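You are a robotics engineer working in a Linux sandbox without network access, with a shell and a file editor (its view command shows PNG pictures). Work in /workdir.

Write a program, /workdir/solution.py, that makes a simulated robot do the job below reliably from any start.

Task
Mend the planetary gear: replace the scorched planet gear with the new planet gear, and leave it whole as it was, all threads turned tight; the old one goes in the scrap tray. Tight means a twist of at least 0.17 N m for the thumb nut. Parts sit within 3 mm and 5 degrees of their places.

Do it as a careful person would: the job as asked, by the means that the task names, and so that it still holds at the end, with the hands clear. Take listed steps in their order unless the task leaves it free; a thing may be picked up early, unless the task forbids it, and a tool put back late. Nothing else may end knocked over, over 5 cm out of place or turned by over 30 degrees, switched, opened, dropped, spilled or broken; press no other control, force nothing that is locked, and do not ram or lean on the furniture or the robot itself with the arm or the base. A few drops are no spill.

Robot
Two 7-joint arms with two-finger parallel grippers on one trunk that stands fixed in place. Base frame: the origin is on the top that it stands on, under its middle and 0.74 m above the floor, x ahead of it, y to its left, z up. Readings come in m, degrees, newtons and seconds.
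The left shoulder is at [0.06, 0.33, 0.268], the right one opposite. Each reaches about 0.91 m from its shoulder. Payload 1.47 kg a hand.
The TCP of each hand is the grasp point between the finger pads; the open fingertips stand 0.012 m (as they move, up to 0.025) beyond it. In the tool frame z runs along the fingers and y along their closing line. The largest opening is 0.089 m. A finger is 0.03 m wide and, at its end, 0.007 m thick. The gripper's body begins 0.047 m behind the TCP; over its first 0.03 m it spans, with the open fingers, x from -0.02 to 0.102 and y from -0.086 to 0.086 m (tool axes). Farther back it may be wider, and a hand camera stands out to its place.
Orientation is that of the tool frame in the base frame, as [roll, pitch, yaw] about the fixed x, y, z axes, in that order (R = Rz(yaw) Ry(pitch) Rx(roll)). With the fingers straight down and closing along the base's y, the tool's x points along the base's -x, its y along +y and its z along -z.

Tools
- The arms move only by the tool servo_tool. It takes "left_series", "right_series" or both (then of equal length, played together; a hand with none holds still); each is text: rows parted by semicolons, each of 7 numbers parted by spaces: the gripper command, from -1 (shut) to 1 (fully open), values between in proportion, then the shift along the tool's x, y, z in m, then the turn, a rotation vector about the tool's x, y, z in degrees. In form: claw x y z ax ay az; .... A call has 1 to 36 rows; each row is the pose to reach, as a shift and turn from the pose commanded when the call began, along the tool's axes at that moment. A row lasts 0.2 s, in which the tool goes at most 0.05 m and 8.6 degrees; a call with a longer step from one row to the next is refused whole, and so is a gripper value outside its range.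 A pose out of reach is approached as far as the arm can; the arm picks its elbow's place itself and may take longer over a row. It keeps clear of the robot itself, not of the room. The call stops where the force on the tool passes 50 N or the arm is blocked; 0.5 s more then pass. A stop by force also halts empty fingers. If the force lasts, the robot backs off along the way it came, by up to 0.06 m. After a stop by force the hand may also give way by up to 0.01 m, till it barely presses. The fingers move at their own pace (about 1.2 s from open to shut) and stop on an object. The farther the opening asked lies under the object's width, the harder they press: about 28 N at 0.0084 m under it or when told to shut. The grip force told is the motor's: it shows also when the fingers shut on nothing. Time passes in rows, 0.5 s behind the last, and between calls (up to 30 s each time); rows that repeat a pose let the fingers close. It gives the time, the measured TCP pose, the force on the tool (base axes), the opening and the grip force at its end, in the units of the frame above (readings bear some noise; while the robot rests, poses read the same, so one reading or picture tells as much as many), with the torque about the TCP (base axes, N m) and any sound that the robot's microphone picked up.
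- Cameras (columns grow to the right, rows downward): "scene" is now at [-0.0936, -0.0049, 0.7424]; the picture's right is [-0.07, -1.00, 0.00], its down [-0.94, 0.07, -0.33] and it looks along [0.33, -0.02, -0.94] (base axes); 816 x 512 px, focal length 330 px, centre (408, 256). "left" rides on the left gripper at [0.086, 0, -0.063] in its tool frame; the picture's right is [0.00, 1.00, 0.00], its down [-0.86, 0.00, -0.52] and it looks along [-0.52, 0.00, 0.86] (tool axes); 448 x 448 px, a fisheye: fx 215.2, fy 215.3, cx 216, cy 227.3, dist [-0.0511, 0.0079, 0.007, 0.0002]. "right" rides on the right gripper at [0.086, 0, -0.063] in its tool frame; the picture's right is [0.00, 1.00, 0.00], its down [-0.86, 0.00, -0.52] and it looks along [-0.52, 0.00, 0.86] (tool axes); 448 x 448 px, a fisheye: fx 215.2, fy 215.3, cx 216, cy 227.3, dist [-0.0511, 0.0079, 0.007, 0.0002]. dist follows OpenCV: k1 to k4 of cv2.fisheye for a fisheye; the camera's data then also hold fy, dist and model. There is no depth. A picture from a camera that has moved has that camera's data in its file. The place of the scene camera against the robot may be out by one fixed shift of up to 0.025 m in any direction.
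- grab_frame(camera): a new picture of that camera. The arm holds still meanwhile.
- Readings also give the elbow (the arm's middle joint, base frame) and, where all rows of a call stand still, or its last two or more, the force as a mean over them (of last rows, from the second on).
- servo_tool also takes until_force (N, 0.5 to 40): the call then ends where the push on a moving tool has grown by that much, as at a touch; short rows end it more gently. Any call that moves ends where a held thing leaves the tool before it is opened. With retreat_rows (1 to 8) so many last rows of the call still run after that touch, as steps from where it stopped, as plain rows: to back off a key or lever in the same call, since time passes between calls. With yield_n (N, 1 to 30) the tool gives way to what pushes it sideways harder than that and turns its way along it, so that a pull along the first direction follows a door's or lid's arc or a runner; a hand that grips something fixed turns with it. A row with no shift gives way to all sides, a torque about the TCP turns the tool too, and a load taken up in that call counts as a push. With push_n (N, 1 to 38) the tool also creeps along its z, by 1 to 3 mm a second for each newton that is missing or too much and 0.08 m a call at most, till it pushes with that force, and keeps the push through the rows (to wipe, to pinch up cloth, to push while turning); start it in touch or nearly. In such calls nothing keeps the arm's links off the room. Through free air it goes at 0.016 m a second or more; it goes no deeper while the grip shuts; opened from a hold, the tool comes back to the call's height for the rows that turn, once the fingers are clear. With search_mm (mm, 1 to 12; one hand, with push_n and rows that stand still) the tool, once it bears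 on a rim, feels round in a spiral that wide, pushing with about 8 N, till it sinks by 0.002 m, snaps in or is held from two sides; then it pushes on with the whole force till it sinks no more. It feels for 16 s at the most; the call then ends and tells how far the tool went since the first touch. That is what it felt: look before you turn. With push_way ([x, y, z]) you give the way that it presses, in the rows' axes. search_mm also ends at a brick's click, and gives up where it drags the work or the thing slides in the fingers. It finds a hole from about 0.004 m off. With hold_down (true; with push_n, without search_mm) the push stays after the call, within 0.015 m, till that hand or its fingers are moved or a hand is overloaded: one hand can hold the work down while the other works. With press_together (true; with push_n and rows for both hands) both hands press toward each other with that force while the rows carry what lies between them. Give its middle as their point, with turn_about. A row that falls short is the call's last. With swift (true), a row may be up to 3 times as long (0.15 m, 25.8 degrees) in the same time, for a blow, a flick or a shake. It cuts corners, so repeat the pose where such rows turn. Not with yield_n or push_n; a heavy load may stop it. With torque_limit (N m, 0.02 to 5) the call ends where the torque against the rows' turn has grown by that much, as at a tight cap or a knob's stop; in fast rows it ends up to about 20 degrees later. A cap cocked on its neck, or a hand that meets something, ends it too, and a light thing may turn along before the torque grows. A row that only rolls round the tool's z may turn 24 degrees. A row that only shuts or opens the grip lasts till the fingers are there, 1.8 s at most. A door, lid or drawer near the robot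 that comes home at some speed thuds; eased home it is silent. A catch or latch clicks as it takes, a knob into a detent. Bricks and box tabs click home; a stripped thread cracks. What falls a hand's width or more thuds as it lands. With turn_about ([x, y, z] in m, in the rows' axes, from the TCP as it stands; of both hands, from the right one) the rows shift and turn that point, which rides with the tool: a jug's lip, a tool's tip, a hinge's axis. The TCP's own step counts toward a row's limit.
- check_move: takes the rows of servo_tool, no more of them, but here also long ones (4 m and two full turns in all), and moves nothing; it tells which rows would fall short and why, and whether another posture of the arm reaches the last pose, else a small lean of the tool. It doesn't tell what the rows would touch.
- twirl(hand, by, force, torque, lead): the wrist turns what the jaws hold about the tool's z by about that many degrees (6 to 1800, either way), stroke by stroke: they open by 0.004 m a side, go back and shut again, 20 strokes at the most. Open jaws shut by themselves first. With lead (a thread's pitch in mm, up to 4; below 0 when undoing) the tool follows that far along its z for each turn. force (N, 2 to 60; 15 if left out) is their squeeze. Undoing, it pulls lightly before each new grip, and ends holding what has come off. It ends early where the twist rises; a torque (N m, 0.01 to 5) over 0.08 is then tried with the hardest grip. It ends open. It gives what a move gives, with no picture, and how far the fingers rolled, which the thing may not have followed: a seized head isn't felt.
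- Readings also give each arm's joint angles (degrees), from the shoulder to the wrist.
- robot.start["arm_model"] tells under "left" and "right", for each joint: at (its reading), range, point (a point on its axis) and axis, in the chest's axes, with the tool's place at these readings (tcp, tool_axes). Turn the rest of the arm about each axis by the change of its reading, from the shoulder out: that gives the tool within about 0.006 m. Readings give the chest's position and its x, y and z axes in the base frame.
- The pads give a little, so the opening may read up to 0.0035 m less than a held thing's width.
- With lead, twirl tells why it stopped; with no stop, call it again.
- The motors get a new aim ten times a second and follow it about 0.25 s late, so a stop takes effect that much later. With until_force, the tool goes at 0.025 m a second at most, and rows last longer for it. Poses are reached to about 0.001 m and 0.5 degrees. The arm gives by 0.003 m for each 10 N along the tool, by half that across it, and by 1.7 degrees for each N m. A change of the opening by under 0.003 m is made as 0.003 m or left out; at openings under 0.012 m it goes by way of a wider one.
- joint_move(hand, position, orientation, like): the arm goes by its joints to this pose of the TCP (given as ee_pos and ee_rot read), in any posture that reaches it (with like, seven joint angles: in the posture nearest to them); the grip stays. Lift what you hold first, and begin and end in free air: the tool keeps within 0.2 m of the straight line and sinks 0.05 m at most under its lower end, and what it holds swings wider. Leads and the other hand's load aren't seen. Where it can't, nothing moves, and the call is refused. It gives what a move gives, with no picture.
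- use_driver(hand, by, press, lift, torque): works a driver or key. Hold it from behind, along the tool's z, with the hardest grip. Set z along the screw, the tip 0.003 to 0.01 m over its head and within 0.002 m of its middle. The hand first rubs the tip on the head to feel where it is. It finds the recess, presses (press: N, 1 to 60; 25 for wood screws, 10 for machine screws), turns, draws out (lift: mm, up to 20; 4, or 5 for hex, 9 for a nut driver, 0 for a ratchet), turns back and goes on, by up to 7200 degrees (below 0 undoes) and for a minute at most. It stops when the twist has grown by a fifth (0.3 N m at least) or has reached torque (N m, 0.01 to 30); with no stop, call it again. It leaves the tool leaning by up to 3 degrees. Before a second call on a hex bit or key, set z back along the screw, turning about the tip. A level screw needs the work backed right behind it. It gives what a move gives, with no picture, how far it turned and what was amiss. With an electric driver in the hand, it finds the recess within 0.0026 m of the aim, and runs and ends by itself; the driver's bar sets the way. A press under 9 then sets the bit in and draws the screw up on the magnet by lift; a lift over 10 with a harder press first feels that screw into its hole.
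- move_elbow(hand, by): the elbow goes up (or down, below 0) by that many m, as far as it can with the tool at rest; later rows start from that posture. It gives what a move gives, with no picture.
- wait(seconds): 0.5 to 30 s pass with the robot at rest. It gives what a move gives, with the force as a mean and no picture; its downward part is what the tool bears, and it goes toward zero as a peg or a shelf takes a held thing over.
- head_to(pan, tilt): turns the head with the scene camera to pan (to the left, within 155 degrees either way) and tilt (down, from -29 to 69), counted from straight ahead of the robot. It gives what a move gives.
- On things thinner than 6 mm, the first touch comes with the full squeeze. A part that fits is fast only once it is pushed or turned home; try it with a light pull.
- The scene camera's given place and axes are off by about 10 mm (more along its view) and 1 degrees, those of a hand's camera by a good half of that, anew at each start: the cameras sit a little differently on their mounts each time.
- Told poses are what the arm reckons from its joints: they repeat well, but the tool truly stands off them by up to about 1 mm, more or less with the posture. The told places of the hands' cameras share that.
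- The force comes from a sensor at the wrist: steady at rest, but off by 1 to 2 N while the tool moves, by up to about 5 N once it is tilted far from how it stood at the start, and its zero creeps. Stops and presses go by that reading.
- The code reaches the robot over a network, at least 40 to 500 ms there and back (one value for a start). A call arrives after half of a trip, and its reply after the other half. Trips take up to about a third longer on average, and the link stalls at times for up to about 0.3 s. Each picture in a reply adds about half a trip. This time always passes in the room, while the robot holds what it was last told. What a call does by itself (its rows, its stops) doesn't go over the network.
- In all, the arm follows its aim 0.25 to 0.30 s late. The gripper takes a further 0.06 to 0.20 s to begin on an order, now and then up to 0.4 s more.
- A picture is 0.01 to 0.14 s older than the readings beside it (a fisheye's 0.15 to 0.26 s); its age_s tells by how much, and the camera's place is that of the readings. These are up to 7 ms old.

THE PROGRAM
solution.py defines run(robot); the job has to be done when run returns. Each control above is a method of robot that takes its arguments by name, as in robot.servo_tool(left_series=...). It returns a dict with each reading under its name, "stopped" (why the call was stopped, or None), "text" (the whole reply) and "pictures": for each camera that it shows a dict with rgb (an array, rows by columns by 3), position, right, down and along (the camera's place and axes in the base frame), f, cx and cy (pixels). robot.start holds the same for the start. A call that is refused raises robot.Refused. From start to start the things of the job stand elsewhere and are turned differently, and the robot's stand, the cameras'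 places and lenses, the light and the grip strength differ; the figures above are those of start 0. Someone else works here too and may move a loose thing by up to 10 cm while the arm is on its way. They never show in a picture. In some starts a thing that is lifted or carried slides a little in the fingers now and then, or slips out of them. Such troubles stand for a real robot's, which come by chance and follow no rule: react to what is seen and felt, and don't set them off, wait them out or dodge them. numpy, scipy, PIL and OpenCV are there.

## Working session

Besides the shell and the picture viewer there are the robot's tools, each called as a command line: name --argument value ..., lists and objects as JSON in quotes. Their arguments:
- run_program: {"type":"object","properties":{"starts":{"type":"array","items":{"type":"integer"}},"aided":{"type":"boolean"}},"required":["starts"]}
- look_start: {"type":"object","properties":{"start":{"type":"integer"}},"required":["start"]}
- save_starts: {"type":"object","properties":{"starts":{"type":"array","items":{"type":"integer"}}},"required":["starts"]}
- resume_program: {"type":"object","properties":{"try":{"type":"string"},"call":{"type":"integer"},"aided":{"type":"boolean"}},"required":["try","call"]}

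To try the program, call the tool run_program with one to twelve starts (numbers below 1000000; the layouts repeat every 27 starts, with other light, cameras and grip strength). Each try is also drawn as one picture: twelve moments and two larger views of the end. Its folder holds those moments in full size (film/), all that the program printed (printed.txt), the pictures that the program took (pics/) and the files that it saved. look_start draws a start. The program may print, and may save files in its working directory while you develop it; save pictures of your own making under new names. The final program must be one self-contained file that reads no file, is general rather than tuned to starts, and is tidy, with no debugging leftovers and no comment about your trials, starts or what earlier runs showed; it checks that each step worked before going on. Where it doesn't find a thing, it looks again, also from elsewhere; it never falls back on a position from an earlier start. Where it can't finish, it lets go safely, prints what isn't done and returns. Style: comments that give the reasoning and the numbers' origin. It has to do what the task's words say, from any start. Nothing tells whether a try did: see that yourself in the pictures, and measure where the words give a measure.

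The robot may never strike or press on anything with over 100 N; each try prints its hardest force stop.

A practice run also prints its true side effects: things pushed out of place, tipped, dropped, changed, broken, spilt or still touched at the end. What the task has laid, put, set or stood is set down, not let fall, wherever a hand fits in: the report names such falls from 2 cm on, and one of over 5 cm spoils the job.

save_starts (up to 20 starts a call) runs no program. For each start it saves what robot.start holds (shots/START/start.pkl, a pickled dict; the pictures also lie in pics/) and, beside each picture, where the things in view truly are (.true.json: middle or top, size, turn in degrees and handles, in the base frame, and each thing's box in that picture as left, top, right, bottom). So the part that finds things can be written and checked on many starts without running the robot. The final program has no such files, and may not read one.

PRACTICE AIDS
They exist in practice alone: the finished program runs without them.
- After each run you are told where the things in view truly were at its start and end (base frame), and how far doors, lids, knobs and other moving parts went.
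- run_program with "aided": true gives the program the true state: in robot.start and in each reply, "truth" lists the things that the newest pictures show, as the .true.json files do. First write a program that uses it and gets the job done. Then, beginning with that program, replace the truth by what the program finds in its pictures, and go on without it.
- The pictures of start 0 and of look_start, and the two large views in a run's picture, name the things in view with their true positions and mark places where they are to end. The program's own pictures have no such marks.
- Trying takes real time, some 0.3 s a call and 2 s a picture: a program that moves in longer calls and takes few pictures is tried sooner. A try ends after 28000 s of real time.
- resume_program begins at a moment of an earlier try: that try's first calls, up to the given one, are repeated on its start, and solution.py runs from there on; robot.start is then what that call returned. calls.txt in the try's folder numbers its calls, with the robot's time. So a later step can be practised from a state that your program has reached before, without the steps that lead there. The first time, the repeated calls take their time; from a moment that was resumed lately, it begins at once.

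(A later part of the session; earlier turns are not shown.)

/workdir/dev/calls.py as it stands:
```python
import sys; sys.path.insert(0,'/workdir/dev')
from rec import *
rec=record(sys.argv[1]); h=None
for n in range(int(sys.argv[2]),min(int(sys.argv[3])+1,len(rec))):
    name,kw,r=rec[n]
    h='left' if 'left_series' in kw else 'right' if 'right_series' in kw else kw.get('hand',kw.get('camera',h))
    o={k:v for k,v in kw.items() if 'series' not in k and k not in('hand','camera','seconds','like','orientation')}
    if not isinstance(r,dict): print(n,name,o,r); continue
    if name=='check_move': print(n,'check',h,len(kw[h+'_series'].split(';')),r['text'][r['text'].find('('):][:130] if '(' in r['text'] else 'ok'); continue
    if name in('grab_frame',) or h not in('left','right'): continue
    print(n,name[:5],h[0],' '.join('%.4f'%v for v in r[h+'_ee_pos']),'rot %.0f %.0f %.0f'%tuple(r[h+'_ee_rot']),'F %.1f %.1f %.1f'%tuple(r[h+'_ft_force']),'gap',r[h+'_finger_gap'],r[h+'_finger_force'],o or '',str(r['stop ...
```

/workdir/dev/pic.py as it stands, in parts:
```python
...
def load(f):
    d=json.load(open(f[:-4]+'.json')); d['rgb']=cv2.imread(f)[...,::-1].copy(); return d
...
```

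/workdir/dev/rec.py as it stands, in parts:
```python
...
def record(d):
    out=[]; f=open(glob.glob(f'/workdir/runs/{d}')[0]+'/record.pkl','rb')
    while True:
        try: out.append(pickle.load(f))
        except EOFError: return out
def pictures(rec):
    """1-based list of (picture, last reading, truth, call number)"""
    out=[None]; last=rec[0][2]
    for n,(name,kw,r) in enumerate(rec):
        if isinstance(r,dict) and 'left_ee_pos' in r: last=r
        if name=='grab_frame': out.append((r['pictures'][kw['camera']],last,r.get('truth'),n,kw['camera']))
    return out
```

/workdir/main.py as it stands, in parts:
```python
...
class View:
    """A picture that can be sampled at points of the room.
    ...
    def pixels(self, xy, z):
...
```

```bash
cd /workdir && sed -n 450,880p src/d_job.py; cat src/z_dev.py
```

```text
        """Get hold of a part that has gone astray or is hard to get at."""
        arm, kind = self.arm, part.kind
        middle, axes = self.locate(part)
        note('FALLEN', kind.name, middle, axes[:, 2])
        if length(middle[:2] - self.seat(part)) < 0.012 and middle[2] < kind.seat + kind.height / 2 + 0.006:
            if kind is CARRIER:
                part.turn = azimuth(axes[:, 0])
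            return self.take_off(part)
        self.bench.mark(middle[:2], kind.radius + 0.004, True)
        for at, hold, width in self.grips(part, middle, axes):
            with contextlib.suppress(OutOfReach):
                self.approach([at], width + CLEARANCE)
                break
        else:
            raise OutOfReach(f'the {kind.name} lies where the hand does not get at it')
        note('grip', at, hold.hang, hold.offset, hold.pitch, width)
        part.balks.append((at[3:], width))
        arm.lower(at[2] + 0.008)
        landed = arm.touch(at[2], 3, 0.002)
        if landed > at[2] + 0.006:
            raise Trouble('the hand met something on its way down')
        if arm.reply['stopped']:
            arm.rise(landed + 0.002)
        hold.hang += self.close_on(kind, width, 0.005)[2] - at[2]
        self.hold = hold
        self.pull_free(at[2] + 0.03)
        part.astray, part.balks = False, []

    # ------------------------------------------------------------ putting down

    def free_spots(self, part):
        """Spots on the mat with room for the part and the fingers, the handiest first."""
        xy, kind = self.bench.xy, part.kind
        spare = self.room(part) - max(kind.radius, kind.opening / 2 + 0.014)
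        # An upright hand needs 0.2 m from the arms' bases and 0.12 m from the mast;
        # with 0.09 m more, the part is still in reach after someone has moved it.
        leeway = np.min([length(xy) - 0.12] + [length(xy - arm.base) - 0.2 for arm in self.arms], 0)
        # What is put down aslant may topple, and wants more room.
        plenty = 0.022 + 0.0006 * abs(self.hold.pitch)
        cost = length(xy - self.seat(part)) - 3 * np.minimum(spare, plenty) - np.minimum(leeway, 0.09)
        cost[(spare < 0.006) | (leeway < 0) | (xy[..., 0] < 0.05)] = np.inf
        while np.isfinite(cost.min()):
            spot = xy.reshape(-1, 2)[cost.argmin()]
            cost[length(xy - spot) < 0.025] = np.inf
            yield spot

    def set_down(self, at):
        """Lower the part until it is borne, let go and draw back; returns the pose at which it was let go."""
        arm = self.arm
        # A part may have slid by 4 mm in the fingers, and a perched one sits up to 6 mm high in them.
        # One that is held aslant may have swung as well.
        arm.lower(at[2] + 0.008 + 0.0004 * abs(self.hold.pitch))
        arm.touch(at[2] - 0.012, 2, 0.002)
        end = arm.pose()
        note('set down', self.hold.part.kind.name, end[2] - at[2], bool(arm.reply['stopped']))
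        arm.fingers(arm.read('finger_gap') + 0.016)
        self.hold = None
        arm.lift(end[2] + 0.04)
        return end

    def park(self):
        """Stand the part in the hand on a free spot of the mat."""
        hold, arm = self.hold, self.arm
        part, kind = hold.part, hold.part.kind
        for spot, _ in zip(self.free_spots(part), range(25)):
            poses = [hold.tool_pose(spot, 0, yaw) for yaw in arm.yaws(spot)]
            try:
                at = self.approach(self.ranked(poses, part, 0.004)[:6])
            except OutOfReach:
                continue
            view, now = arm.look(), arm.pose()
            view.hide(now[:3] + hold.points() * [1.3, 1.3, 1] @ tool_axes(now).T)
            self.bench.renew(view, spot)
            if self.bench.lookup(self.room(part), spot) > kind.radius + 0.004:
                break
        else:
            raise Trouble(f'there is no room to put the {kind.name} down')
        note('over spot', kind.name, spot, at[3], now[2] - at[2])
        # Should something unseen be in the way, the next try goes elsewhere.
        self.bench.mark(spot, 0.015, False)
        end = self.set_down(at)
        part.place, part.turn = end[:2] + turned(hold.offset, end[3]), end[3] + hold.turn
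        # What a steeply pitched hand has put down may lie anyhow, and needs a look from all sides.
        found = self.sight(arm.look(), part, 0.03) if abs(hold.pitch) < 20 else None
        note('parked', found, part.place, part.turn)
        if found is None:
            raise Astray(f'the {kind.name} is not seen to stand where it was put')
        part.place = found[0]

    def tray_poses(self, centre, turn):
        """Ways to hold the old planet on the tray's floor, upright if that can be reached.

        Close to an arm's base the hand must lean away from it; the planet then stands on its rim.
        """
        hold, poses, costs = self.hold, [], []
        base = min((arm.base for arm in self.arms), key=lambda base: length(centre - base))
        play = TRAY_HALF - 0.003 - 0.025 - 0.008  # less the wall, the planet and a margin
        away = turned(centre - base, -turn)
        for share in (0, 1):
            spot = centre + turned(share * play * np.clip(2 * away / length(away), -1, 1), turn)
            for tilt in (0, 12, 24, 34):
                for yaw in np.arange(-88, 89, 22):
                    at = pose(spot, 0, yaw, *(tilt * unit(azimuth(base - centre) - yaw)))
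                    at[:3] -= tool_axes(at) @ [hold.offset[0], -hold.offset[1], hold.hang]
                    at[2] += TRAY_FLOOR + 0.025 * math.sin(math.radians(tilt))
                    poses.append(at)
                    costs.append(tilt * 3e-4 + share * 2e-3 + abs(yaw) * 2e-5)
        costs = costs + np.maximum(self.crowding(poses, self.old, OLD.opening) - 0.007, 0)
        return [poses[k] for k in np.argsort(costs)]

    def in_tray(self, view):
        """Whether this view shows the old planet in the tray."""
        tray = find_tray(view, self.bench.tray, 0.13)
        if tray is None:
            return False
        inside = grid((0, 0), TRAY_HALF[0], 0.002)
        brown = view.masks(tray[0] + turned(inside, tray[1]), TRAY_FLOOR + OLD.waist)['brown']
        area = (brown & (abs(inside) < TRAY_HALF - 0.003).all(-1)).sum() * 0.002 ** 2
        note('in tray', area / (math.pi * OLD.radius ** 2))
        return area > 0.7 * math.pi * OLD.radius ** 2

    def scrap(self, part):
        """Lay the old planet in the tray."""
        arm = self.arm
        if part.astray and self.in_tray(arm.look()):
            return
        if part.place is None:
            self.take_off(part)
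        else:
            self.stand_on_mat(part)
            self.pick_up(part)
        tray, at = (self.bench.tray, 0), None
        for _ in range(6):
            if at is None:
                at = self.approach(self.tray_poses(*tray))
            view, now = arm.look(), arm.pose()
            view.hide(now[:3] + self.hold.points() * [1.3, 1.3, 1] @ tool_axes(now).T)
            found = find_tray(view, self.bench.tray, 0.13)
            note('tray', tray, found, at, now[2] - at[2])
            if found is None:
                # The search goes high, so the planet waits on the mat meanwhile.
                self.park()
                found = self.search(lambda view: find_tray(view, self.bench.tray, 0.4))
                if found is None:
                    raise Trouble('the scrap tray is not to be seen')
                self.pick_up(part)
            elif length(found[0] - tray[0]) < 0.005 and abs(wrap(found[1] - tray[1], 180)) < 9:
                break
            tray, self.bench.tray, at = found, found[0], None
        else:
            raise Trouble('the scrap tray does not stay in its place')
        part.place = self.set_down(at)[:2]
        arm.lift(TRAVEL)
        if not self.confirm(self.in_tray, part.place):
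            raise Astray('the scorched planet is not in the tray')

    # ------------------------------------------------------------ putting together

    def hover(self, yaws):
        """Hold the part over its seat and see that it has not slid; returns the yaw and the view."""
        hold, kind = self.hold, self.hold.part.kind
        at = self.approach([hold.tool_pose(self.seat(hold.part), kind.seat, yaw) for yaw in yaws])
        view, seen = self.inspect(hold.part, hold.hang)
        note('hover', kind.name, hold.offset, seen, self.arm.pose()[2] - hold.hang)
        # From one camera a slide along the fingers looks like one across them, so the grip is made anew.
        if seen is None or length(seen - hold.offset) > 0.0009:
            raise Trouble(f'the {kind.name} has slid in the fingers')
        hold.offset = seen
        return at[3], view

    def probe(self, yaw, rim, inside, force):
        """Find the hole: set the part down, a little aside each time, until its foot passes below
        `inside`. It is lifted off the rim between tries, as dragging would tilt it in the fingers."""
        arm, hold = self.arm, self.hold
        for aside in PROBES:
            arm.settle(hold.tool_pose(self.seat(hold.part) + aside, rim + 0.003, yaw))
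            foot = arm.touch(hold.hang + inside - 0.004, force, 0.002) - hold.hang
            note('probe', hold.part.kind.name, aside, 'foot', foot, 'F', arm.read('ft_force'))
            if foot < inside:
                return
            if foot > rim + 0.0012:
                # Nothing stands higher than the rim, so the part must reach lower than it did.
                hold.hang += foot - rim
                raise Trouble(f'the {hold.part.kind.name} has shifted in the fingers')
            arm.rise(hold.hang + rim + 0.004, 0.01)
        raise Trouble(f'the {hold.part.kind.name} does not find its place')

    def wiggle_home(self, swings):
        """Lower the part on its pin. Where teeth or studs bear it, rock it until it drops in."""
        arm, hold = self.arm, self.hold
        seat = hold.part.kind.seat
        for swing in (0, *swings):
            if swing:
                turns = swing * np.array([1, 2, 3, 2, 1, 0, -1, -2, -3, -2, -1, 0]) / 3
                arm.play([(SHUT, arm.aim + TURN * by) for by in turns], push_n=3)
            foot = arm.touch(hold.hang + seat - 0.003, 4) - hold.hang
            note('home', hold.part.kind.name, swing, foot - seat, 'F', arm.read('ft_force'))
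            if foot < seat + 0.0015:
                return
        raise Trouble(f'the {hold.part.kind.name} does not go home')

    def hand_over(self):
        """From here on the gear holds the part: after a mishap it must be taken off like any other."""
        self.hold.part.place, self.hold = None, None

    def let_go(self, kind):
        self.arm.fingers(kind.opening)
        self.arm.rise(TRAVEL, 0.02)

    def check_top(self, part, within):
        """Seen aslant, a part that sits too high seems shifted by over half as much."""
        seat = self.seat(part)

        def sits(view):
            top = find_top(view, part.kind, seat, part.kind.seat)
            note('fitted', part.kind.name, None if top is None else top - seat)
            return top is not None and length(top - seat) < within

        if not self.confirm(sits, seat):
            raise Trouble(f'the {part.kind.name} does not sit in its place')

    def turn_in_hand(self, view):
        at, hold = self.arm.pose(), self.hold
        return find_turn(view, hold.part.kind, at[:2] + turned(hold.offset, at[3]), at[2] - hold.hang)

    def fit_planet(self, part):
        arm, tooth = self.arm, 360 / TEETH
        yaw, view = self.hover(self.like_yaws(part.stud, 180))
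        mesh, turn, seen = meshing_turn(view, arm.centre, part.stud), yaw + self.hold.turn, self.turn_in_hand(view)
        note('planet turn', None if seen is None else wrap(seen - turn, tooth))
        # It may have turned as it was gripped, but between the fingers its teeth show only to 2 degrees.
        if seen is not None and abs(wrap(seen - turn, tooth)) > 2.5:
            turn = seen
        # The bronze bush, 0.038 high, is the tight place; the other gears' teeth come 8 mm lower.
        self.probe(yaw + wrap(mesh - turn, tooth), 0.038, 0.033, 3)
        self.wiggle_home((5, 10, 10))
        self.hand_over()
        # Rocking drives the other gears as well, so the planet turns them back to where they stood.
        for _ in range(3):
            off = wrap(meshing_turn(arm.look(), arm.centre, part.stud) - mesh, tooth)
            note('train off', off)
            if abs(off) < 2:
                break
            arm.play([(SHUT, arm.aim - TURN * off)] * 2)
        self.let_go(NEW)

    def fit_carrier(self, part):
        arm, hold, stud = self.arm, self.hold, self.nuts[0].stud
        # Its arms are alike, but where the wrist easily allows it each goes back on its own stud.
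        yaw, view = self.hover(sorted(self.like_yaws(stud - hold.turn, 120),
                                      key=lambda yaw: abs(yaw) > 100 or abs(wrap(yaw + hold.turn - stud)) > 60))
        turn = self.turn_in_hand(view)
        note('carrier turn', None if turn is None else wrap(stud - turn, 120))
        if turn is not None:
            yaw += wrap(stud - turn, 120)
        self.probe(yaw, SHAFT_TOP, SHAFT_TOP - 0.006, 3)
        arm.lower(hold.hang + STUD_TOP + 0.003)
        self.wiggle_home((2, 4, 7))
        self.hand_over()
        self.let_go(CARRIER)
        # Turned far enough, it would have come down just as deep beside the studs.
        turn = find_turn(arm.look(), CARRIER, arm.centre, CARRIER.seat)
        note('fitted carrier', None if turn is None else wrap(stud - turn, 120))
        part.turn = stud if turn is None else turn
        if abs(wrap(part.turn - stud, 120)) > 4:
            raise Trouble('the carrier has missed the studs')

    def fit_wheel(self, part):
        """The wheel snaps onto the shaft at about 18 N; at 27 N the pads would slip down it."""
        arm, hang = self.arm, self.hold.hang
        yaw = self.hover([float(np.clip(wrap(-self.hold.turn), -limit, limit)) for limit in (120, 86, 0)])[0]
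        self.probe(yaw, SHAFT_TOP, SHAFT_TOP - 0.003, 4)
        arm.touch(hang + WHEEL.seat - 0.003, 4)
        arm.play([(SHUT, arm.aim)] * 12, push_n=24)
        snapped = 'snap' in arm.reply['text']
        note('wheel', snapped, arm.pose()[2] - hang - WHEEL.seat, arm.read('ft_force'))
        arm.play([(SHUT, arm.aim + UP * GIVE * arm.read('ft_force')[2])] * 2)
        if not snapped and not arm.holds_fast():
            raise Trouble('the hand wheel does not snap on')
        self.hand_over()
        part.turn = 0
        self.let_go(WHEEL)
        self.check_top(part, 0.003)

    def fit_nut(self, part):
        arm, hold = self.arm, self.hold
        self.hover([STROKE / 2])
        self.probe(STROKE / 2, STUD_TOP, STUD_TOP - 0.0017, 3)
        if not arm.can(roll(arm.aim, -STROKE)):
            raise OutOfReach('the wrist has no room to turn the nut')
        self.hand_over()
        # 1 mm too deep is a push of 3 N, which makes the thread catch.
        begin = arm.aim - UP * 0.001
        # The 5.7 mm of thread take 15 strokes; the last ones go slowly, to stop soon at the seat.
        for stroke in range(24):
            path = line(begin, begin - TURN * STROKE, turn=23.9 if stroke < 11 else 10)
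            stopped = arm.play([(SHUT, at) for at in [begin, *path]], **({} if stroke < 11 else {'torque_limit': 0.16}))
            if stroke == 3 and not arm.holds_fast():
                self.hold, part.place = hold, self.seat(part)
                raise Trouble('the thread of a thumb nut does not catch')
            begin = pose(self.seat(part), max(begin[2] - LEAD * STROKE / 360, NUT.seat + hold.hang), STROKE / 2)
            self.wind_back(begin)
            if stopped:
                note('screw', stroke)
                part.twist = self.tighten()
                if part.twist:
                    break
                self.wind_back(begin)
        else:
            raise Trouble('a thumb nut does not come tight')
        self.let_go(NUT)
        self.check_top(part, 0.0015)

    def wind_back(self, begin):
        """Let go of the nut, turn the wrist back and grip anew."""
        arm = self.arm
        back = [arm.aim, *roll(arm.aim, begin[3] - arm.aim[3]), begin]
        arm.play([(NUT.opening, at) for at in back] + [(SHUT, begin)])

    def tighten(self):
        """Turn on in steps of 4 degrees (0.04 N m each) until the twist is safely over 0.17 N m.

        A reading scatters by 0.02 N m and may be off by 0.03. Under a weak grip the pads ride over
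        the nut's facets, so there it is the peak that counts. Returns that twist, or 0 short of it.
        """
        arm, twists, peak = self.arm, [0], 0
        for step in range(30):
            arm.play([(SHUT, arm.aim - TURN * 4)])
            twists.append(float(arm.read('torque')[2]))
            peak = max(peak, np.mean(twists[-2:]))
            if peak > (0.265 if step < 20 else 0.225):
                note('tighten', ' '.join('%.2f' % t for t in twists))
                return peak
        note('tighten FAILED', ' '.join('%.2f' % t for t in twists))
        return 0.0

    def fit(self, part):
        """Put a part into the gear. It is always taken from the mat, where the grip can be measured."""
        self.stand_on_mat(part)
        self.pick_up(part)
        {NEW: self.fit_planet, CARRIER: self.fit_carrier, NUT: self.fit_nut, WHEEL: self.fit_wheel}[part.kind](part)

    # ------------------------------------------------------------ the whole

    def draw_back(self, part):
        """Open the fingers just enough to be free of the part, and go straight up."""
        arm = self.arm
        arm.fingers(min(max(part.kind.opening, arm.read('finger_gap') + 0.008), WIDE))
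        arm.lift(TRAVEL)
        # Yawing a pitched hand would wind the arm up into its joints' ends.
        arm.play([(arm.opening, at) for at in line(arm.aim, pose(arm.aim, *arm.aim[2:4]))])

    def persist(self, step, part):
        """Do a step. After a mishap get clear, and go at it again from wherever the part is by then."""
        mishap, change_arms = None, False
        for attempt in range(1, ATTEMPTS + 1):
            try:
                if mishap and self.hold is None:
                    self.draw_back(part)
                elif mishap:
                    self.park()
                if change_arms:
                    self.bring_in(self.arms[self.arm is self.arms[0]], self.bench.centre)
                    change_arms = False
                elif self.arm.tangled():
                    self.bring_in(self.arm, self.bench.centre)
                if self.arm.centre is None:
                    self.calibrate(self.bench.centre)
                return step(part)
            except (Trouble, self.robot.Refused) as trouble:
                note('MISHAP', part.kind.name, repr(trouble))
                if isinstance(trouble, Astray):
                    if self.hold is not None or part.place is None:
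                        part.place = self.arm.pose()[:2]
                    self.hold, part.astray = None, True
                elif mishap and self.hold is None and part.place is not None:
                    part.astray = True
                # Where one arm fails again and again, the other brings its own posture and camera.
                change_arms |= isinstance(trouble, OutOfReach) or attempt % 6 == 0
                mishap = trouble
        raise mishap

    def work(self):
        """Returns what is left undone."""
        steps = [(f'take off the {part.kind.name}', self.stand_on_mat, part)
                 for part in (self.wheel, *self.nuts, self.carrier)]
        steps += [('scrap the scorched planet', self.scrap, self.old)]
        steps += [(f'fit the {part.kind.name}', self.fit, part)
                  for part in (self.new, self.carrier, *self.nuts, self.wheel)]
        try:
            self.survey()
            while steps:
                self.persist(*steps[0][1:])
                steps.pop(0)
        except Exception as trouble:  # whatever it is, the hand must still let go safely
            note('GIVE UP', repr(trouble), traceback.format_exc()[-150:])
            print('Giving up:', trouble)
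        return [text for text, _, _ in steps]

    def leave(self):
        """Put down what may still be in the hand, and take the arm away."""
        arm = self.arm
        with contextlib.suppress(Trouble, self.robot.Refused):
            if self.hold is not None:
                for _ in range(4):
                    arm.touch(arm.aim[2] - 0.04, 3)
                    if arm.reply['stopped']:
                        break
        with contextlib.suppress(Trouble, self.robot.Refused):
            arm.fingers(min(arm.read('finger_gap') + 0.012, WIDE))
            arm.stand_by()


def run(robot):
    job = Job(robot)
    undone = job.work()
    if job.arm is not None:
        job.leave()
    if undone:
        print('Not done:', ', '.join(undone))
    else:
        print('The planetary gear is mended. Thumb nuts:', ', '.join(f'{nut.twist:.2f} N m' for nut in job.nuts))


# ======== development recorder (not part of the final program)
import pickle, traceback
_LOG = open('log.txt', 'w', buffering=1)
_STATE = {'t': 0, 'n': 0, 'pic': 0}


def _fmt(v):
    if isinstance(v, np.ndarray):
        return '[' + ' '.join('%.4f' % x if abs(x) < 0.5 else '%.2f' % x if abs(x) < 1 else '%.1f' % x for x in v.ravel()) + ']'
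    if isinstance(v, (np.floating, float)):
        return '%.4f' % v
    if isinstance(v, (tuple, list)):
        return '(' + ', '.join(_fmt(x) for x in v) + ')'
    return str(v)[:160]


def note(*a):
    if a[0] == 'margin':
        import sys
        f, who = sys._getframe(1), []
        while f and len(who) < 6: who.append(f.f_code.co_name); f = f.f_back
        a += ('@' + next((w for w in who if w in ('stand_over', 'park', 'hover', 'pick_up', 'take_off', 'sits', 'find_studs', 'search', 'take_stock', 'fit_carrier', 'fit_planet', 'lie_in', 'in_tray', 'scrap', 'retrieve', 'calibrate')), who[1]),)
    print('%4.0fs c%d p%d' % (_STATE['t'], _STATE['n'], _STATE['pic']), *map(_fmt, a), file=_LOG)


class _Recorder:
    def __init__(self, robot):
        self._robot, self.start, self.Refused = robot, robot.start, robot.Refused
        self._file = open('record.pkl', 'wb')
        pickle.dump(('start', {}, dict(robot.start)), self._file)

    def __getattr__(self, name):
        def call(**kw):
            _STATE['n'] += 1
            try:
                r = getattr(self._robot, name)(**kw)
            except self._robot.Refused as e:
                note('REFUSED', name, str(e))
                pickle.dump((name, kw, str(e)), self._file)
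                raise
            _STATE['t'] = r.get('t', _STATE['t'])
            _STATE['pic'] += name == 'grab_frame'
            pickle.dump((name, kw, dict(r)), self._file)
            self._file.flush()
            st = r.get('stopped')
            if st and 'until_force' not in kw:
                note('STOPPED', name, st)
            sound = [l for l in r['text'].split('\n') if 'sound' in l.lower() or 'hear' in l.lower()]
            if sound:
                note('SOUND', sound)
            return r
        return call


_run = run


def run(robot):
    try:
        _run(_Recorder(robot))
        note('END')
    except Exception as e:
        note('CRASH', repr(e))
        traceback.print_exc(file=_LOG)
        print('CRASH', repr(e)[:200])
```

```bash
cd /workdir && grep -v margin runs/039_start70/log.txt | sed -n 1,60p; python dev/calls.py 039_start70 180 196; cat dev/rec.py; ls shots | head -50 | tr '\n' ' '
```

```text
  75s c57 p13 gripped hand wheel expected [0.0001 0.0000] seen [-0.0005 0.0001] above 0.0005
  77s c58 p13 SOUND (heard: pop)
  83s c62 p14 over spot hand wheel [0.2752 -0.1528] -22.5000 0.0368
  87s c64 p14 set down hand wheel 0.0057 True
  91s c68 p15 parked ([0.2764 -0.1533], 0.0000) [0.2756 -0.1530] -22.2000
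 106s c79 p16 gripped thumb nut expected [0.0003 0.0003] seen [0.0001 0.0001] above -0.0006
 200s c100 p16 unscrewed 15
 206s c105 p17 over spot thumb nut [0.1112 -0.1048] 0.0000 0.0356
 210s c107 p17 set down thumb nut 0.0003 True
 214s c111 p18 parked ([0.1111 -0.1048], 0.0000) [0.1118 -0.1046] 71.6000
 230s c122 p19 gripped thumb nut expected [-0.0007 -0.0001] seen [-0.0015 0.0000] above 0.0002
 323s c143 p19 unscrewed 15
 332s c149 p20 over spot thumb nut [0.2032 0.1752] -90.0000 0.0364
 336s c151 p20 set down thumb nut 0.0001 True
 340s c155 p21 parked ([0.2036 0.1741], 0.0000) [0.2035 0.1752] -18.3000
 352s c164 p22 gripped thumb nut expected [-0.0002 0.0003] seen [-0.0008 0.0000] above 0.0002
 446s c185 p22 unscrewed 15
 454s c189 p22 STOPPED servo_tool stopped in row 3 (left hand): the force on the tool passed its limit at 50 N (the readings are from after the stop); the commanded pose is now the measured one
 454s c189 p22 MISHAP thumb nut Trouble('stopped in row 3 (left hand): the force on the tool passed its limit at 50 N (the readings are from after the stop); the commanded pose is now the meas
 457s c193 p23 over spot thumb nut [0.3472 -0.1488] -22.5000 0.0362
 459s c194 p23 MISHAP thumb nut Trouble('the hand met something on its way down')
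 463s c198 p24 over spot thumb nut [0.3192 -0.2088] -22.5000 0.0365
 468s c200 p24 set down thumb nut -0.0006 True
 472s c204 p25 parked ([0.3199 -0.2087], 0.0000) [0.3192 -0.2087] 49.2000
 486s c213 p26 gripped carrier expected [0.0001 0.0005] seen [-0.0003 0.0003] above 0.0004
 497s c219 p27 over spot carrier [0.4032 -0.1728] 0.0000 0.0362
 502s c221 p27 set down carrier 0.0004 True
 506s c225 p28 parked ([0.4029 -0.1734], 119.5000) [0.4032 -0.1735] -120.3152
 517s c232 p29 gripped scorched planet expected [-0.0004 -0.0001] seen None above 0.0002
 526s c237 p30 tray ([0.0232 -0.1568], 0) ([0.0202 -0.1568], 104) [0.0232 -0.1568 0.0464 0.0000 0.0000 -0.0000] 0.0325
 530s c241 p31 tray ([0.0202 -0.1568], 104) ([0.0202 -0.1568], 104) [0.0202 -0.1568 0.0464 0.0000 0.0000 -0.0000] 0.0319
 535s c243 p31 set down scorched planet -0.0001 True
 540s c248 p32 in tray 1.1240
 559s c261 p35 picked new planet expected [-0.0004 0.0000] seen [-0.0002 0.0000]
 565s c266 p36 hover new planet [-0.0002 0.0000] [-0.0002 0.0003] 0.0592
 565s c266 p36 planet turn -0.5801
 570s c268 p36 probe new planet [0.0000 0.0000] foot 0.0292 F [-0.50 -0.70 0.0000]
 572s c269 p36 home new planet 0 -0.0002 F [-0.70 -0.3000 0.60]
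 573s c271 p37 train off -0.0428
 597s c286 p40 picked carrier expected [-0.0001 -0.0000] seen [-0.0004 0.0001]
 607s c292 p41 hover carrier [-0.0004 0.0001] [-0.0004 0.0002] 0.0824
 607s c292 p41 carrier turn 0.5848
 617s c297 p41 probe carrier [0.0000 0.0000] foot 0.0658 F [-0.60 -0.3000 -0.60]
 619s c299 p41 home carrier 0 0.0132 F [-0.70 -0.3000 -0.70]
 624s c301 p41 home carrier 2 -0.0006 F [-0.3000 -1.0 -0.60]
 628s c305 p42 fitted carrier -0.4152
 648s c318 p45 picked thumb nut expected [-0.0003 0.0000] seen [-0.0004 0.0001]
 654s c323 p46 hover thumb nut [-0.0004 0.0001] [-0.0003 -0.0001] 0.0597
 658s c325 p46 probe thumb nut [0.0000 0.0000] foot 0.0508 F [-0.4000 -0.3000 0.3000]
 681s c334 p46 fast at 0.0020 -6.3000
 762s c359 p46 STOPPED servo_tool stopped in row 5 (left hand): the torque grew by the amount asked; the commanded pose is now the measured one
 765s c360 p46 screw 15
 769s c364 p46 tighten 0.00 0.06 0.13 0.29 0.29
 773s c368 p47 fitted thumb nut [-0.0002 -0.0002]
 797s c382 p50 picked thumb nut expected [0.0000 -0.0000] seen [0.0000 0.0002]
 808s c388 p51 hover thumb nut [0.0000 0.0002] [-0.0001 0.0001] 0.0604
 816s c392 p51 probe thumb nut [0.0000 0.0000] foot 0.0508 F [-0.90 -0.2000 0.3000]
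 841s c402 p51 fast at 0.0035 -5.1000
 921s c427 p51 STOPPED servo_tool stopped in row 5 (left hand): the torque grew by the amount asked; the commanded pose is now the measured one
 924s c428 p51 screw 15
180 servo l 0.1328 0.0744 0.0863 rot -180 0 71 F -0.4 -0.6 0.0 gap 0.0228 27.7  
181 servo l 0.1327 0.0734 0.0882 rot -180 0 71 F -0.5 -0.4 -0.1 gap 0.0228 28.0  
182 servo l 0.1326 0.0733 0.0901 rot -180 0 71 F -0.4 -0.5 0.3 gap 0.0228 28.1  
183 servo l 0.1325 0.0736 0.0910 rot -180 0 71 F -0.5 -0.7 0.0 gap 0.0228 27.8  
184 servo l 0.1324 0.0745 0.0930 rot -180 0 72 F -0.4 -0.3 0.1 gap 0.0228 27.9  
185 servo l 0.1323 0.0737 0.0939 rot -180 0 72 F -0.4 -0.4 0.0 gap 0.0228 27.7  
186 servo l 0.1325 0.0744 0.0926 rot -180 0 72 F -0.5 -0.4 0.2 gap 0.0228 28.3 {'until_force': 10} 
187 check left 24 ok
188 servo l 0.3185 -0.1186 0.0887 rot -180 0 -10 F -0.5 -0.2 0.0 gap 0.0228 27.6  
189 servo l 0.3286 -0.1269 0.0715 rot -179 0 -14 F -0.5 -0.5 0.3 gap 0.0228 28.4  in row 3 (left hand): the force on the tool passed its limit a
190 check left 5 ok
191 servo l 0.3483 -0.1492 0.0693 rot -180 -0 -22 F -1.4 -0.2 1.2 gap 0.0228 28.1  
192 wait l 0.3480 -0.1488 0.0689 rot -180 0 -22 F -0.7 -0.3 0.1 gap 0.0228 28.6  
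194 servo l 0.3476 -0.1492 0.0599 rot -180 0 -22 F -0.6 -0.3 0.5 gap 0.0228 28.2 {'until_force': 5} in row 4 (left hand): the force on the tool changed by as much
195 check left 7 ok
196 servo l 0.3203 -0.2091 0.0688 rot -180 0 -22 F -0.8 -0.7 0.0 gap 0.0228 27.8  
import pickle,sys,glob,numpy as np,cv2
sys.path[:0]=['/workdir','/workdir/dev']
from v0 import save
np.set_printoptions(linewidth=200,suppress=True,precision=2)
def record(d):
    out=[]; f=open(glob.glob(f'/workdir/runs/{d}')[0]+'/record.pkl','rb')
    while True:
        try: out.append(pickle.load(f))
        except EOFError: return out
def pictures(rec):
    """1-based list of (picture, last reading, truth, call number)"""
    out=[None]; last=rec[0][2]
    for n,(name,kw,r) in enumerate(rec):
        if isinstance(r,dict) and 'left_ee_pos' in r: last=r
        if name=='grab_frame': out.append((r['pictures'][kw['camera']],last,r.get('truth'),n,kw['camera']))
    return out
0 1 10 11 12 13 14 15 16 17 18 19 2 20 21 22 23 24 25 26 3 4 5 6 7 8 9 
```

look_start --start 70

```text
t: 0.0
left_ee_pos: [0.3619, 0.1496, 0.3594]
left_ee_rot: [-180.0, 0.0, -180.0]
left_ft_force: [0.0, 0.0, 0.0]
left_torque: [0.0, 0.0, 0.0]
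left_finger_gap: 0.0888
left_finger_force: 0.2
left_joint angles: [49.1, -25.0, -13.9, 118.7, -5.9, 85.7, -143.1]
left_elbow: [0.019, 0.3969, 0.5549]
right_ee_pos: [0.4344, -0.3302, 0.3574]
right_ee_rot: [-180.0, -0.1, 179.8]
right_ft_force: [0.0, 0.0, 0.0]
right_torque: [0.0, 0.0, 0.0]
right_finger_gap: 0.0888
right_finger_force: 0.0
right_joint angles: [66.2, -34.5, -47.4, 114.2, -24.6, 90.8, -155.8]
right_elbow: [0.0401, -0.4709, 0.5301]
chest position: [0.0, 0.0001, 0.268]
chest axes: [[1.0, 0.0, 0.0], [0.0, 1.0, 0.0], [0.0, 0.0, 1.0]]
head pan, tilt: [5.0, 71.7]
pictures: runs/040_start70/pics/000_scene.png, runs/040_start70/pics/000_right.png, runs/040_start70/pics/000_left.png
```

View /workdir/runs/040_start70/pics/000_scene.png

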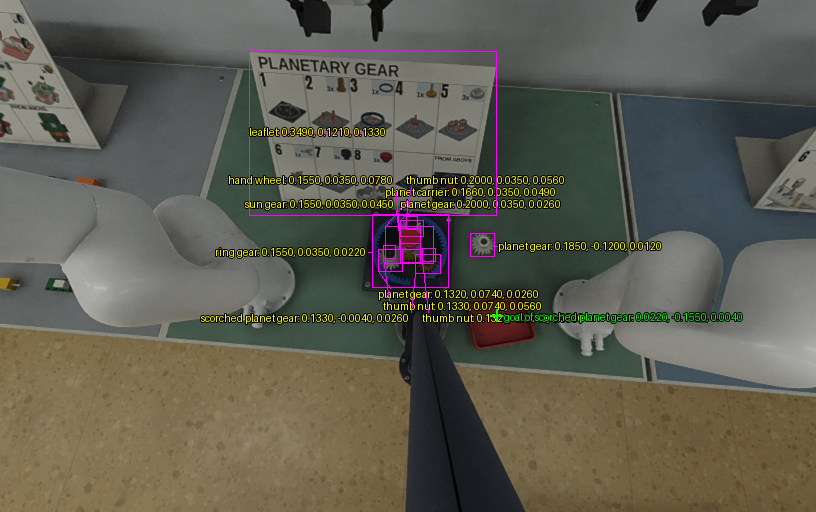

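```bash
cd /workdir && python - <<'E'
import json,glob
for s in range(27):
    d=json.load(open(glob.glob(f'shots/{s}/pics/*scene*.true.json')[0] if glob.glob(f'shots/{s}/pics/*scene*.true.json') else glob.glob(f'shots/{s}/*scene*.true.json')[0]))
    if s==16: print(json.dumps(d)[:3000])
E
ls shots/16 shots/16/pics; ls runs/039_start70; cat /tmp/sheet.py
```

```text
{"time_s": 0.0, "things": [{"name": "ring gear", "centre": [0.155, 0.035, 0.022], "size": [0.157, 0.158, 0.016], "yaw": 0.0, "tilt": 0, "foot_top_z": [0.014, 0.03], "box": [281, 253, 357, 327]}, {"name": "planet gear", "centre": [0.2, 0.035, 0.026], "size": [0.05, 0.049, 0.024], "yaw": 10.0, "tilt": 0, "foot_top_z": [0.014, 0.038], "box": [298, 260, 323, 277]}, {"name": "planet gear", "centre": [0.132, 0.074, 0.026], "size": [0.05, 0.049, 0.024], "yaw": 130.0, "tilt": 0, "foot_top_z": [0.014, 0.038], "box": [295, 295, 320, 319]}, {"name": "planet gear", "centre": [0.185, -0.12, 0.012], "size": [0.05, 0.049, 0.024], "yaw": -139.0, "tilt": 0, "foot_top_z": [0.0, 0.024], "box": [366, 235, 389, 257]}, {"name": "sun gear", "centre": [0.155, 0.035, 0.045], "size": [0.05, 0.049, 0.062], "yaw": 0.0, "tilt": 0, "foot_top_z": [0.014, 0.076], "box": [315, 277, 330, 301]}, {"name": "planet carrier", "centre": [0.166, 0.035, 0.049], "size": [0.1, 0.09, 0.02], "yaw": -90.0, "tilt": 0, "foot_top_z": [0.039, 0.059], "box": [301, 265, 344, 310]}, {"name": "thumb nut", "centre": [0.2, 0.035, 0.056], "size": [0.023, 0.023, 0.022], "yaw": -90.0, "tilt": 0, "foot_top_z": [0.045, 0.067], "box": [299, 259, 312, 272]}, {"name": "thumb nut", "centre": [0.133, 0.074, 0.056], "size": [0.023, 0.023, 0.022], "yaw": -90.0, "tilt": 0, "foot_top_z": [0.045, 0.067], "box": [295, 296, 308, 309]}, {"name": "thumb nut", "centre": [0.132, -0.004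, 0.056], "size": [0.023, 0.023, 0.022], "yaw": -90.0, "tilt": 0, "foot_top_z": [0.045, 0.067], "box": [330, 277, 343, 290]}, {"name": "hand wheel", "centre": [0.155, 0.035, 0.078], "size": [0.039, 0.039, 0.027], "yaw": 0.0, "tilt": 0, "foot_top_z": [0.064, 0.091], "box": [301, 270, 323, 291]}, {"name": "scorched planet gear", "centre": [0.133, -0.004, 0.026], "size": [0.05, 0.049, 0.024], "yaw": -110.0, "tilt": 0, "foot_top_z": [0.014, 0.038], "box": [330, 277, 352, 301]}, {"name": "scrap", "top": [0.022, -0.155, 0.004], "size": [0.114, 0.089], "yaw": -76.0}, {"name": "leaflet", "centre": [0.349, 0.121, 0.133], "size": [0.42, 0.193, 0.265], "yaw": -90.0, "tilt": 0, "foot_top_z": [0.0, 0.265], "box": [39, 98, 352, 321]}]}
shots/16:
pics
start.pkl

shots/16/pics:
000_left.json
000_left.png
000_left.true.json
000_right.json
000_right.png
000_right.true.json
000_scene.json
000_scene.png
000_scene.true.json
calls.txt
film
film.png
log.txt
pics
printed.txt
record.pkl
solution.py
import sys; sys.path.insert(0,'/workdir/dev')
from rec import *
rec=record(sys.argv[1]); P=pictures(rec); ims=[]
for i in map(int,sys.argv[3:]):
    im=np.ascontiguousarray(np.array(P[i][0]['rgb'])[20:340,64:384]); im=cv2.resize(im,None,fx=1.25,fy=1.25,interpolation=cv2.INTER_CUBIC)
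    cv2.putText(im,'p%d'%i,(4,16),0,.6,(255,255,0),2); ims.append(im)
while len(ims)%4: ims.append(np.zeros_like(ims[0]))
cv2.imwrite(sys.argv[2],np.vstack([np.hstack(ims[k:k+4]) for k in range(0,len(ims),4)])[...,::-1])
```

```bash
cd /workdir && python - <<'E'
import json,glob,numpy as np
for s in range(27):
    d=json.load(open(f'shots/{s}/pics/000_scene.true.json'))
    T={t['name']:t for t in d['things']}
    g=np.array(T['ring gear']['centre'][:2])
    L=T.get('leaflet')
    if not L: print(s,'none',g); continue
    c=np.array(L['centre'][:2]); a=np.radians(L['yaw']); u=np.array([np.cos(a),np.sin(a)]); n=np.array([-u[1],u[0]])
    print(s,'gear',g,'leaflet',c,L['size'],L['yaw'],'along %.3f depth-of-foot %.3f'%((c-g)@u,(c-g)@n-0.0965), 'tray',T.get('scrap',{}).get('top'), [k for k in T if k not in ('ring gear','planet gear','sun gear','planet carrier','thumb nut','hand wheel','scorched planet gear','scrap','leaflet')])
E
python - <<'E'
import cv2,numpy as np
ims=[cv2.resize(cv2.imread(f'/workdir/shots/{s}/pics/000_scene.png'),None,fx=.5,fy=.5,interpolation=cv2.INTER_AREA) for s in range(27)]
for s,im in enumerate(ims): cv2.putText(im,str(s),(4,20),0,.7,(0,255,255),2)
ims.append(ims[0]*0)
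cv2.imwrite('/tmp/all.png',np.vstack([np.hstack(ims[k:k+4]) for k in range(0,28,4)]))
E
```

```text
0 none [ 0.145 -0.035]
1 none [0.145 0.065]
2 none [0.145 0.065]
3 none [ 0.145 -0.035]
4 gear [0.155 0.035] leaflet [0.436 0.068] [0.42, 0.193, 0.265] -106.0 along -0.109 depth-of-foot 0.165 tray [0.104, -0.211, 0.004] ['scrap tray']
5 none [ 0.145 -0.085]
6 none [ 0.145 -0.035]
7 none [ 0.145 -0.035]
8 gear [0.155 0.035] leaflet [0.368 0.099] [0.42, 0.193, 0.265] -88.0 along -0.057 depth-of-foot 0.119 tray [0.015, -0.151, 0.004] []
9 gear [0.155 0.035] leaflet [ 0.459 -0.041] [0.42, 0.193, 0.265] -84.0 along 0.107 depth-of-foot 0.198 tray [0.033, -0.184, 0.004] []
10 none [0.145 0.015]
11 gear [0.155 0.035] leaflet [ 0.467 -0.005] [0.42, 0.193, 0.265] -102.0 along -0.026 depth-of-foot 0.217 tray [0.007, -0.138, 0.004] []
12 none [ 0.145 -0.085]
13 gear [0.155 0.035] leaflet [0.463 0.063] [0.42, 0.193, 0.265] -90.0 along -0.028 depth-of-foot 0.212 tray [0.116, -0.14, 0.004] ['scrap tray']
14 none [0.145 0.065]
15 gear [0.155 0.035] leaflet [0.449 0.026] [0.42, 0.193, 0.265] -90.0 along 0.009 depth-of-foot 0.198 tray [0.019, -0.173, 0.004] []
16 gear [0.155 0.035] leaflet [0.349 0.121] [0.42, 0.193, 0.265] -90.0 along -0.086 depth-of-foot 0.097 tray [0.022, -0.155, 0.004] []
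17 gear [0.155 0.035] leaflet [0.445 0.158] [0.42, 0.193, 0.265] -71.0 along -0.022 depth-of-foot 0.218 tray [0.042, -0.148, 0.004] []
18 none [ 0.145 -0.035]
19 gear [0.155 0.035] leaflet [0.454 0.001] [0.42, 0.193, 0.265] -104.0 along -0.039 depth-of-foot 0.202 tray [0.04, -0.17, 0.004] []
20 gear [0.155 0.035] leaflet [0.489 0.1  ] [0.42, 0.193, 0.265] -96.0 along -0.100 depth-of-foot 0.229 tray [0.012, -0.157, 0.004] []
21 gear [0.155 0.035] leaflet [ 0.439 -0.03 ] [0.42, 0.193, 0.265] -84.0 along 0.094 depth-of-foot 0.179 tray [0.109, -0.209, 0.004] ['scrap tray']
22 gear [0.155 0.035] leaflet [0.426 0.116] [0.42, 0.193, 0.265] -105.0 along -0.148 depth-of-foot 0.144 tray [0.074, -0.147, 0.004] []
23 gear [0.155 0.035] leaflet [0.448 0.159] [0.42, 0.193, 0.265] -93.0 along -0.139 depth-of-foot 0.190 tray [0.15, -0.195, 0.004] ['scrap tray']
24 none [ 0.145 -0.035]
25 none [ 0.145 -0.035]
26 none [ 0.145 -0.035]
```

View /tmp/all.png

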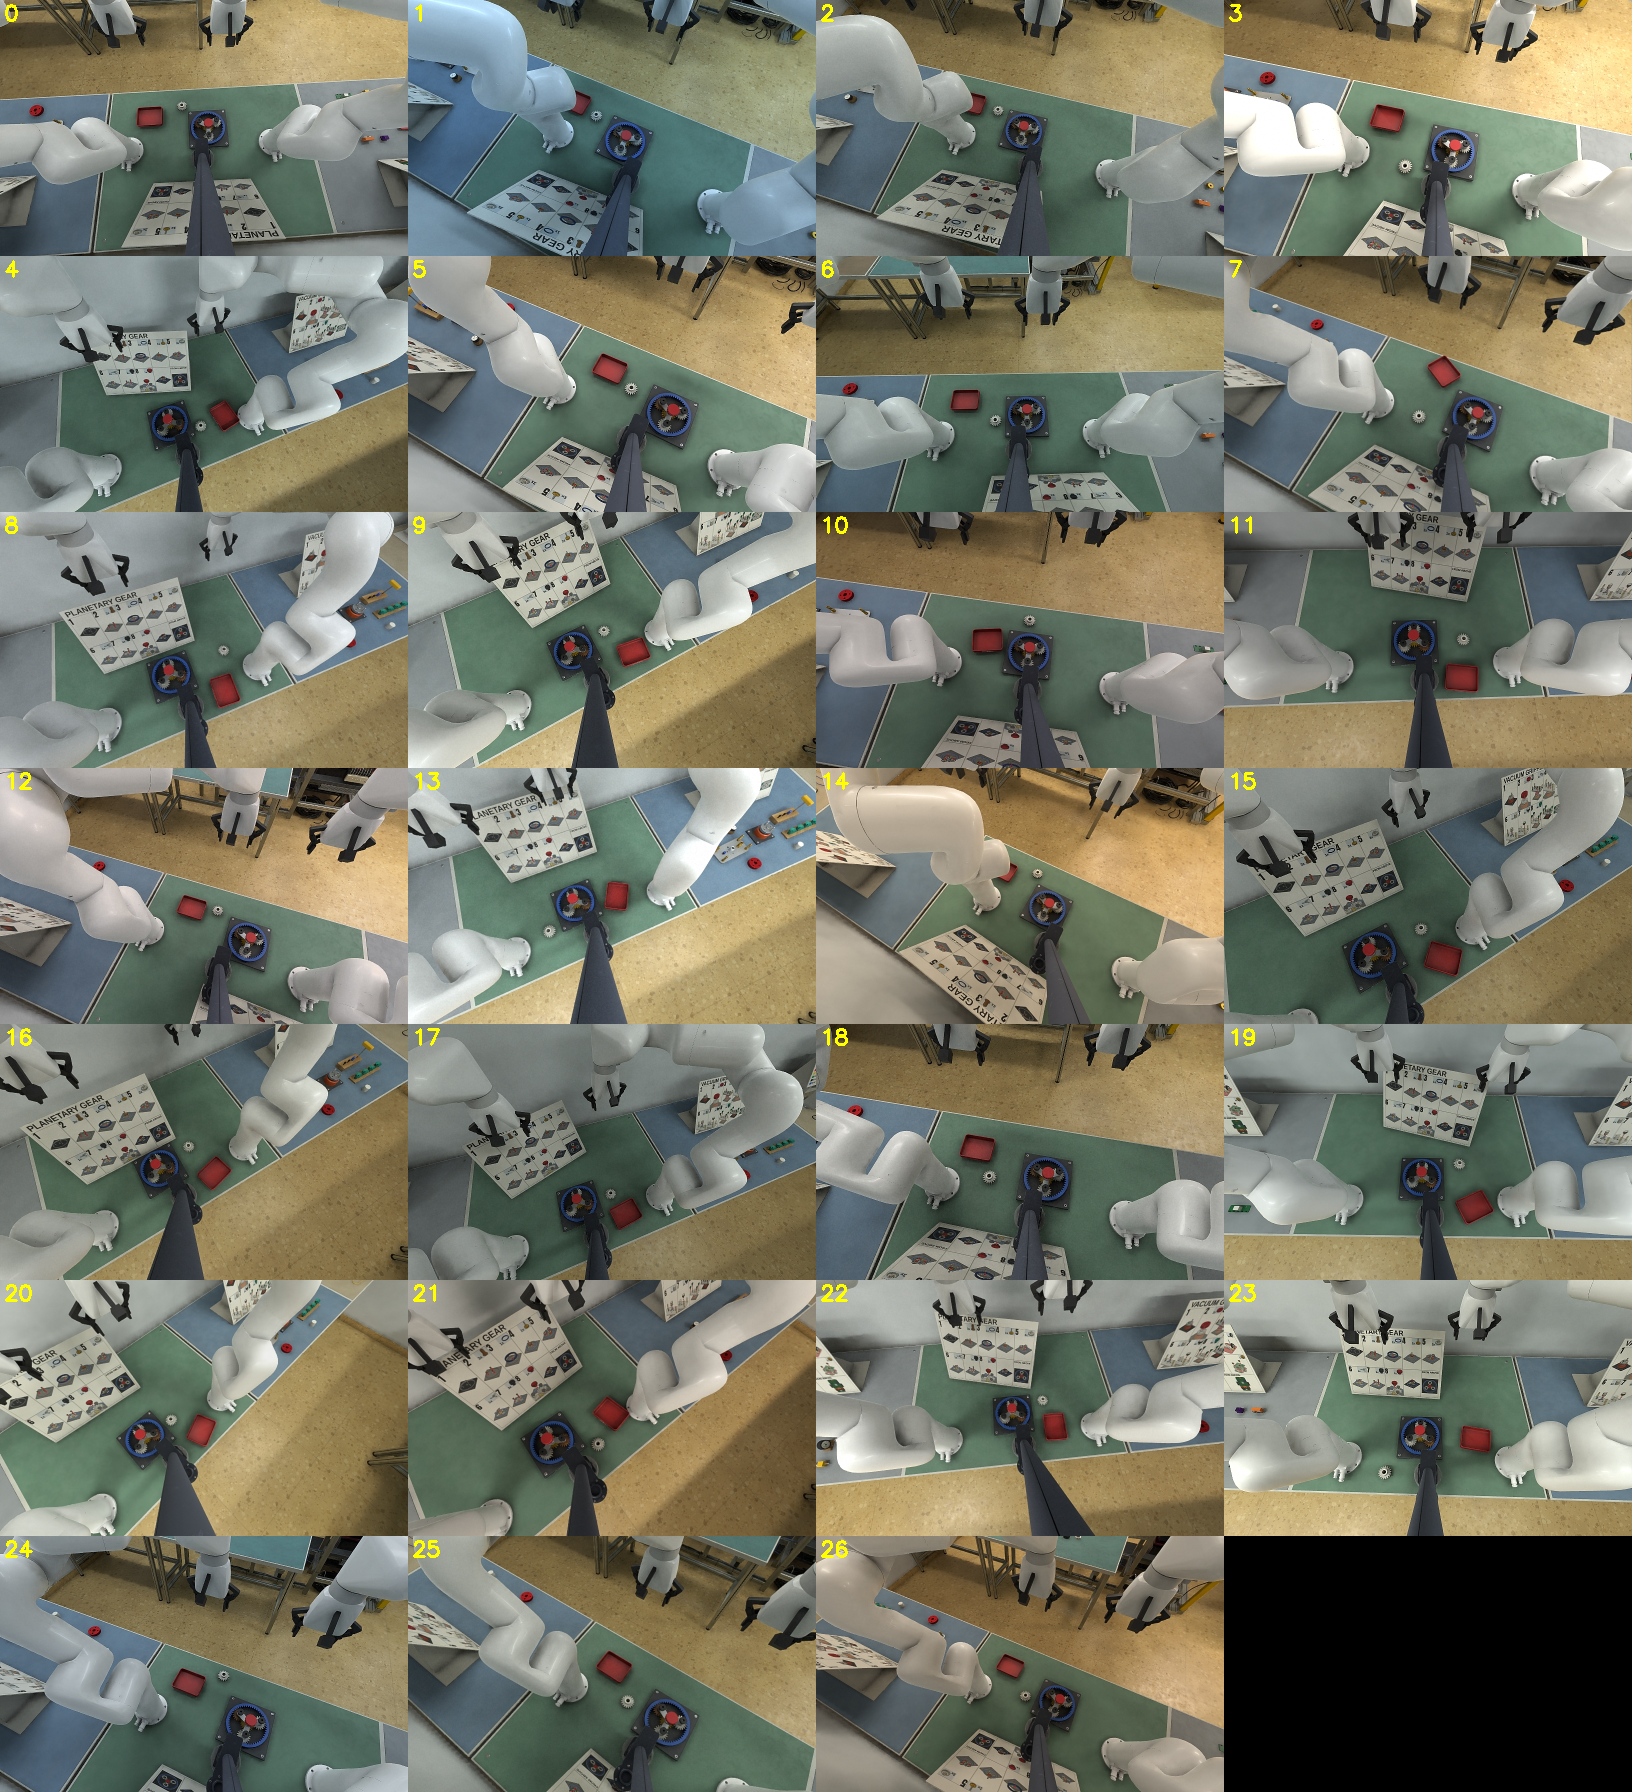

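```bash
cd /workdir && python - <<'E'
import sys; sys.path.insert(0,'dev')
from rec import *
import main as M
rec=record('039_start70'); P=pictures(rec)
print([ (i,p[4]) for i,p in enumerate(P) if p][:4])
v=M.View(P[1][0])
im=np.ascontiguousarray(P[1][0]['rgb'])
im2=cv2.resize(im,None,fx=2,fy=2,interpolation=cv2.INTER_CUBIC)
def draw(v,im,k,depth,col):
    x0=0.349-0.0965
    pts=np.array([[x0,0.121-.21,0],[x0,0.121+.21,0],[x0+depth,0.121+.21,.265],[x0+depth,0.121-.21,.265]])
    px=v.pixels(pts[:,:2],pts[:,2])
    cv2.polylines(im,[((px+.5)*k).astype(np.int32)],True,col,1)
draw(v,im2,2,0.193,(255,0,0)); draw(v,im2,2,0.134,(0,0,255))
cv2.imwrite('/tmp/a.png',im2[:700,300:1300,::-1])
E
python /tmp/sheet.py 039_start70 /tmp/b.png 2 3 4 5 23 24 25 27
```

```text
[(1, 'scene'), (2, 'left'), (3, 'left'), (4, 'left')]
```

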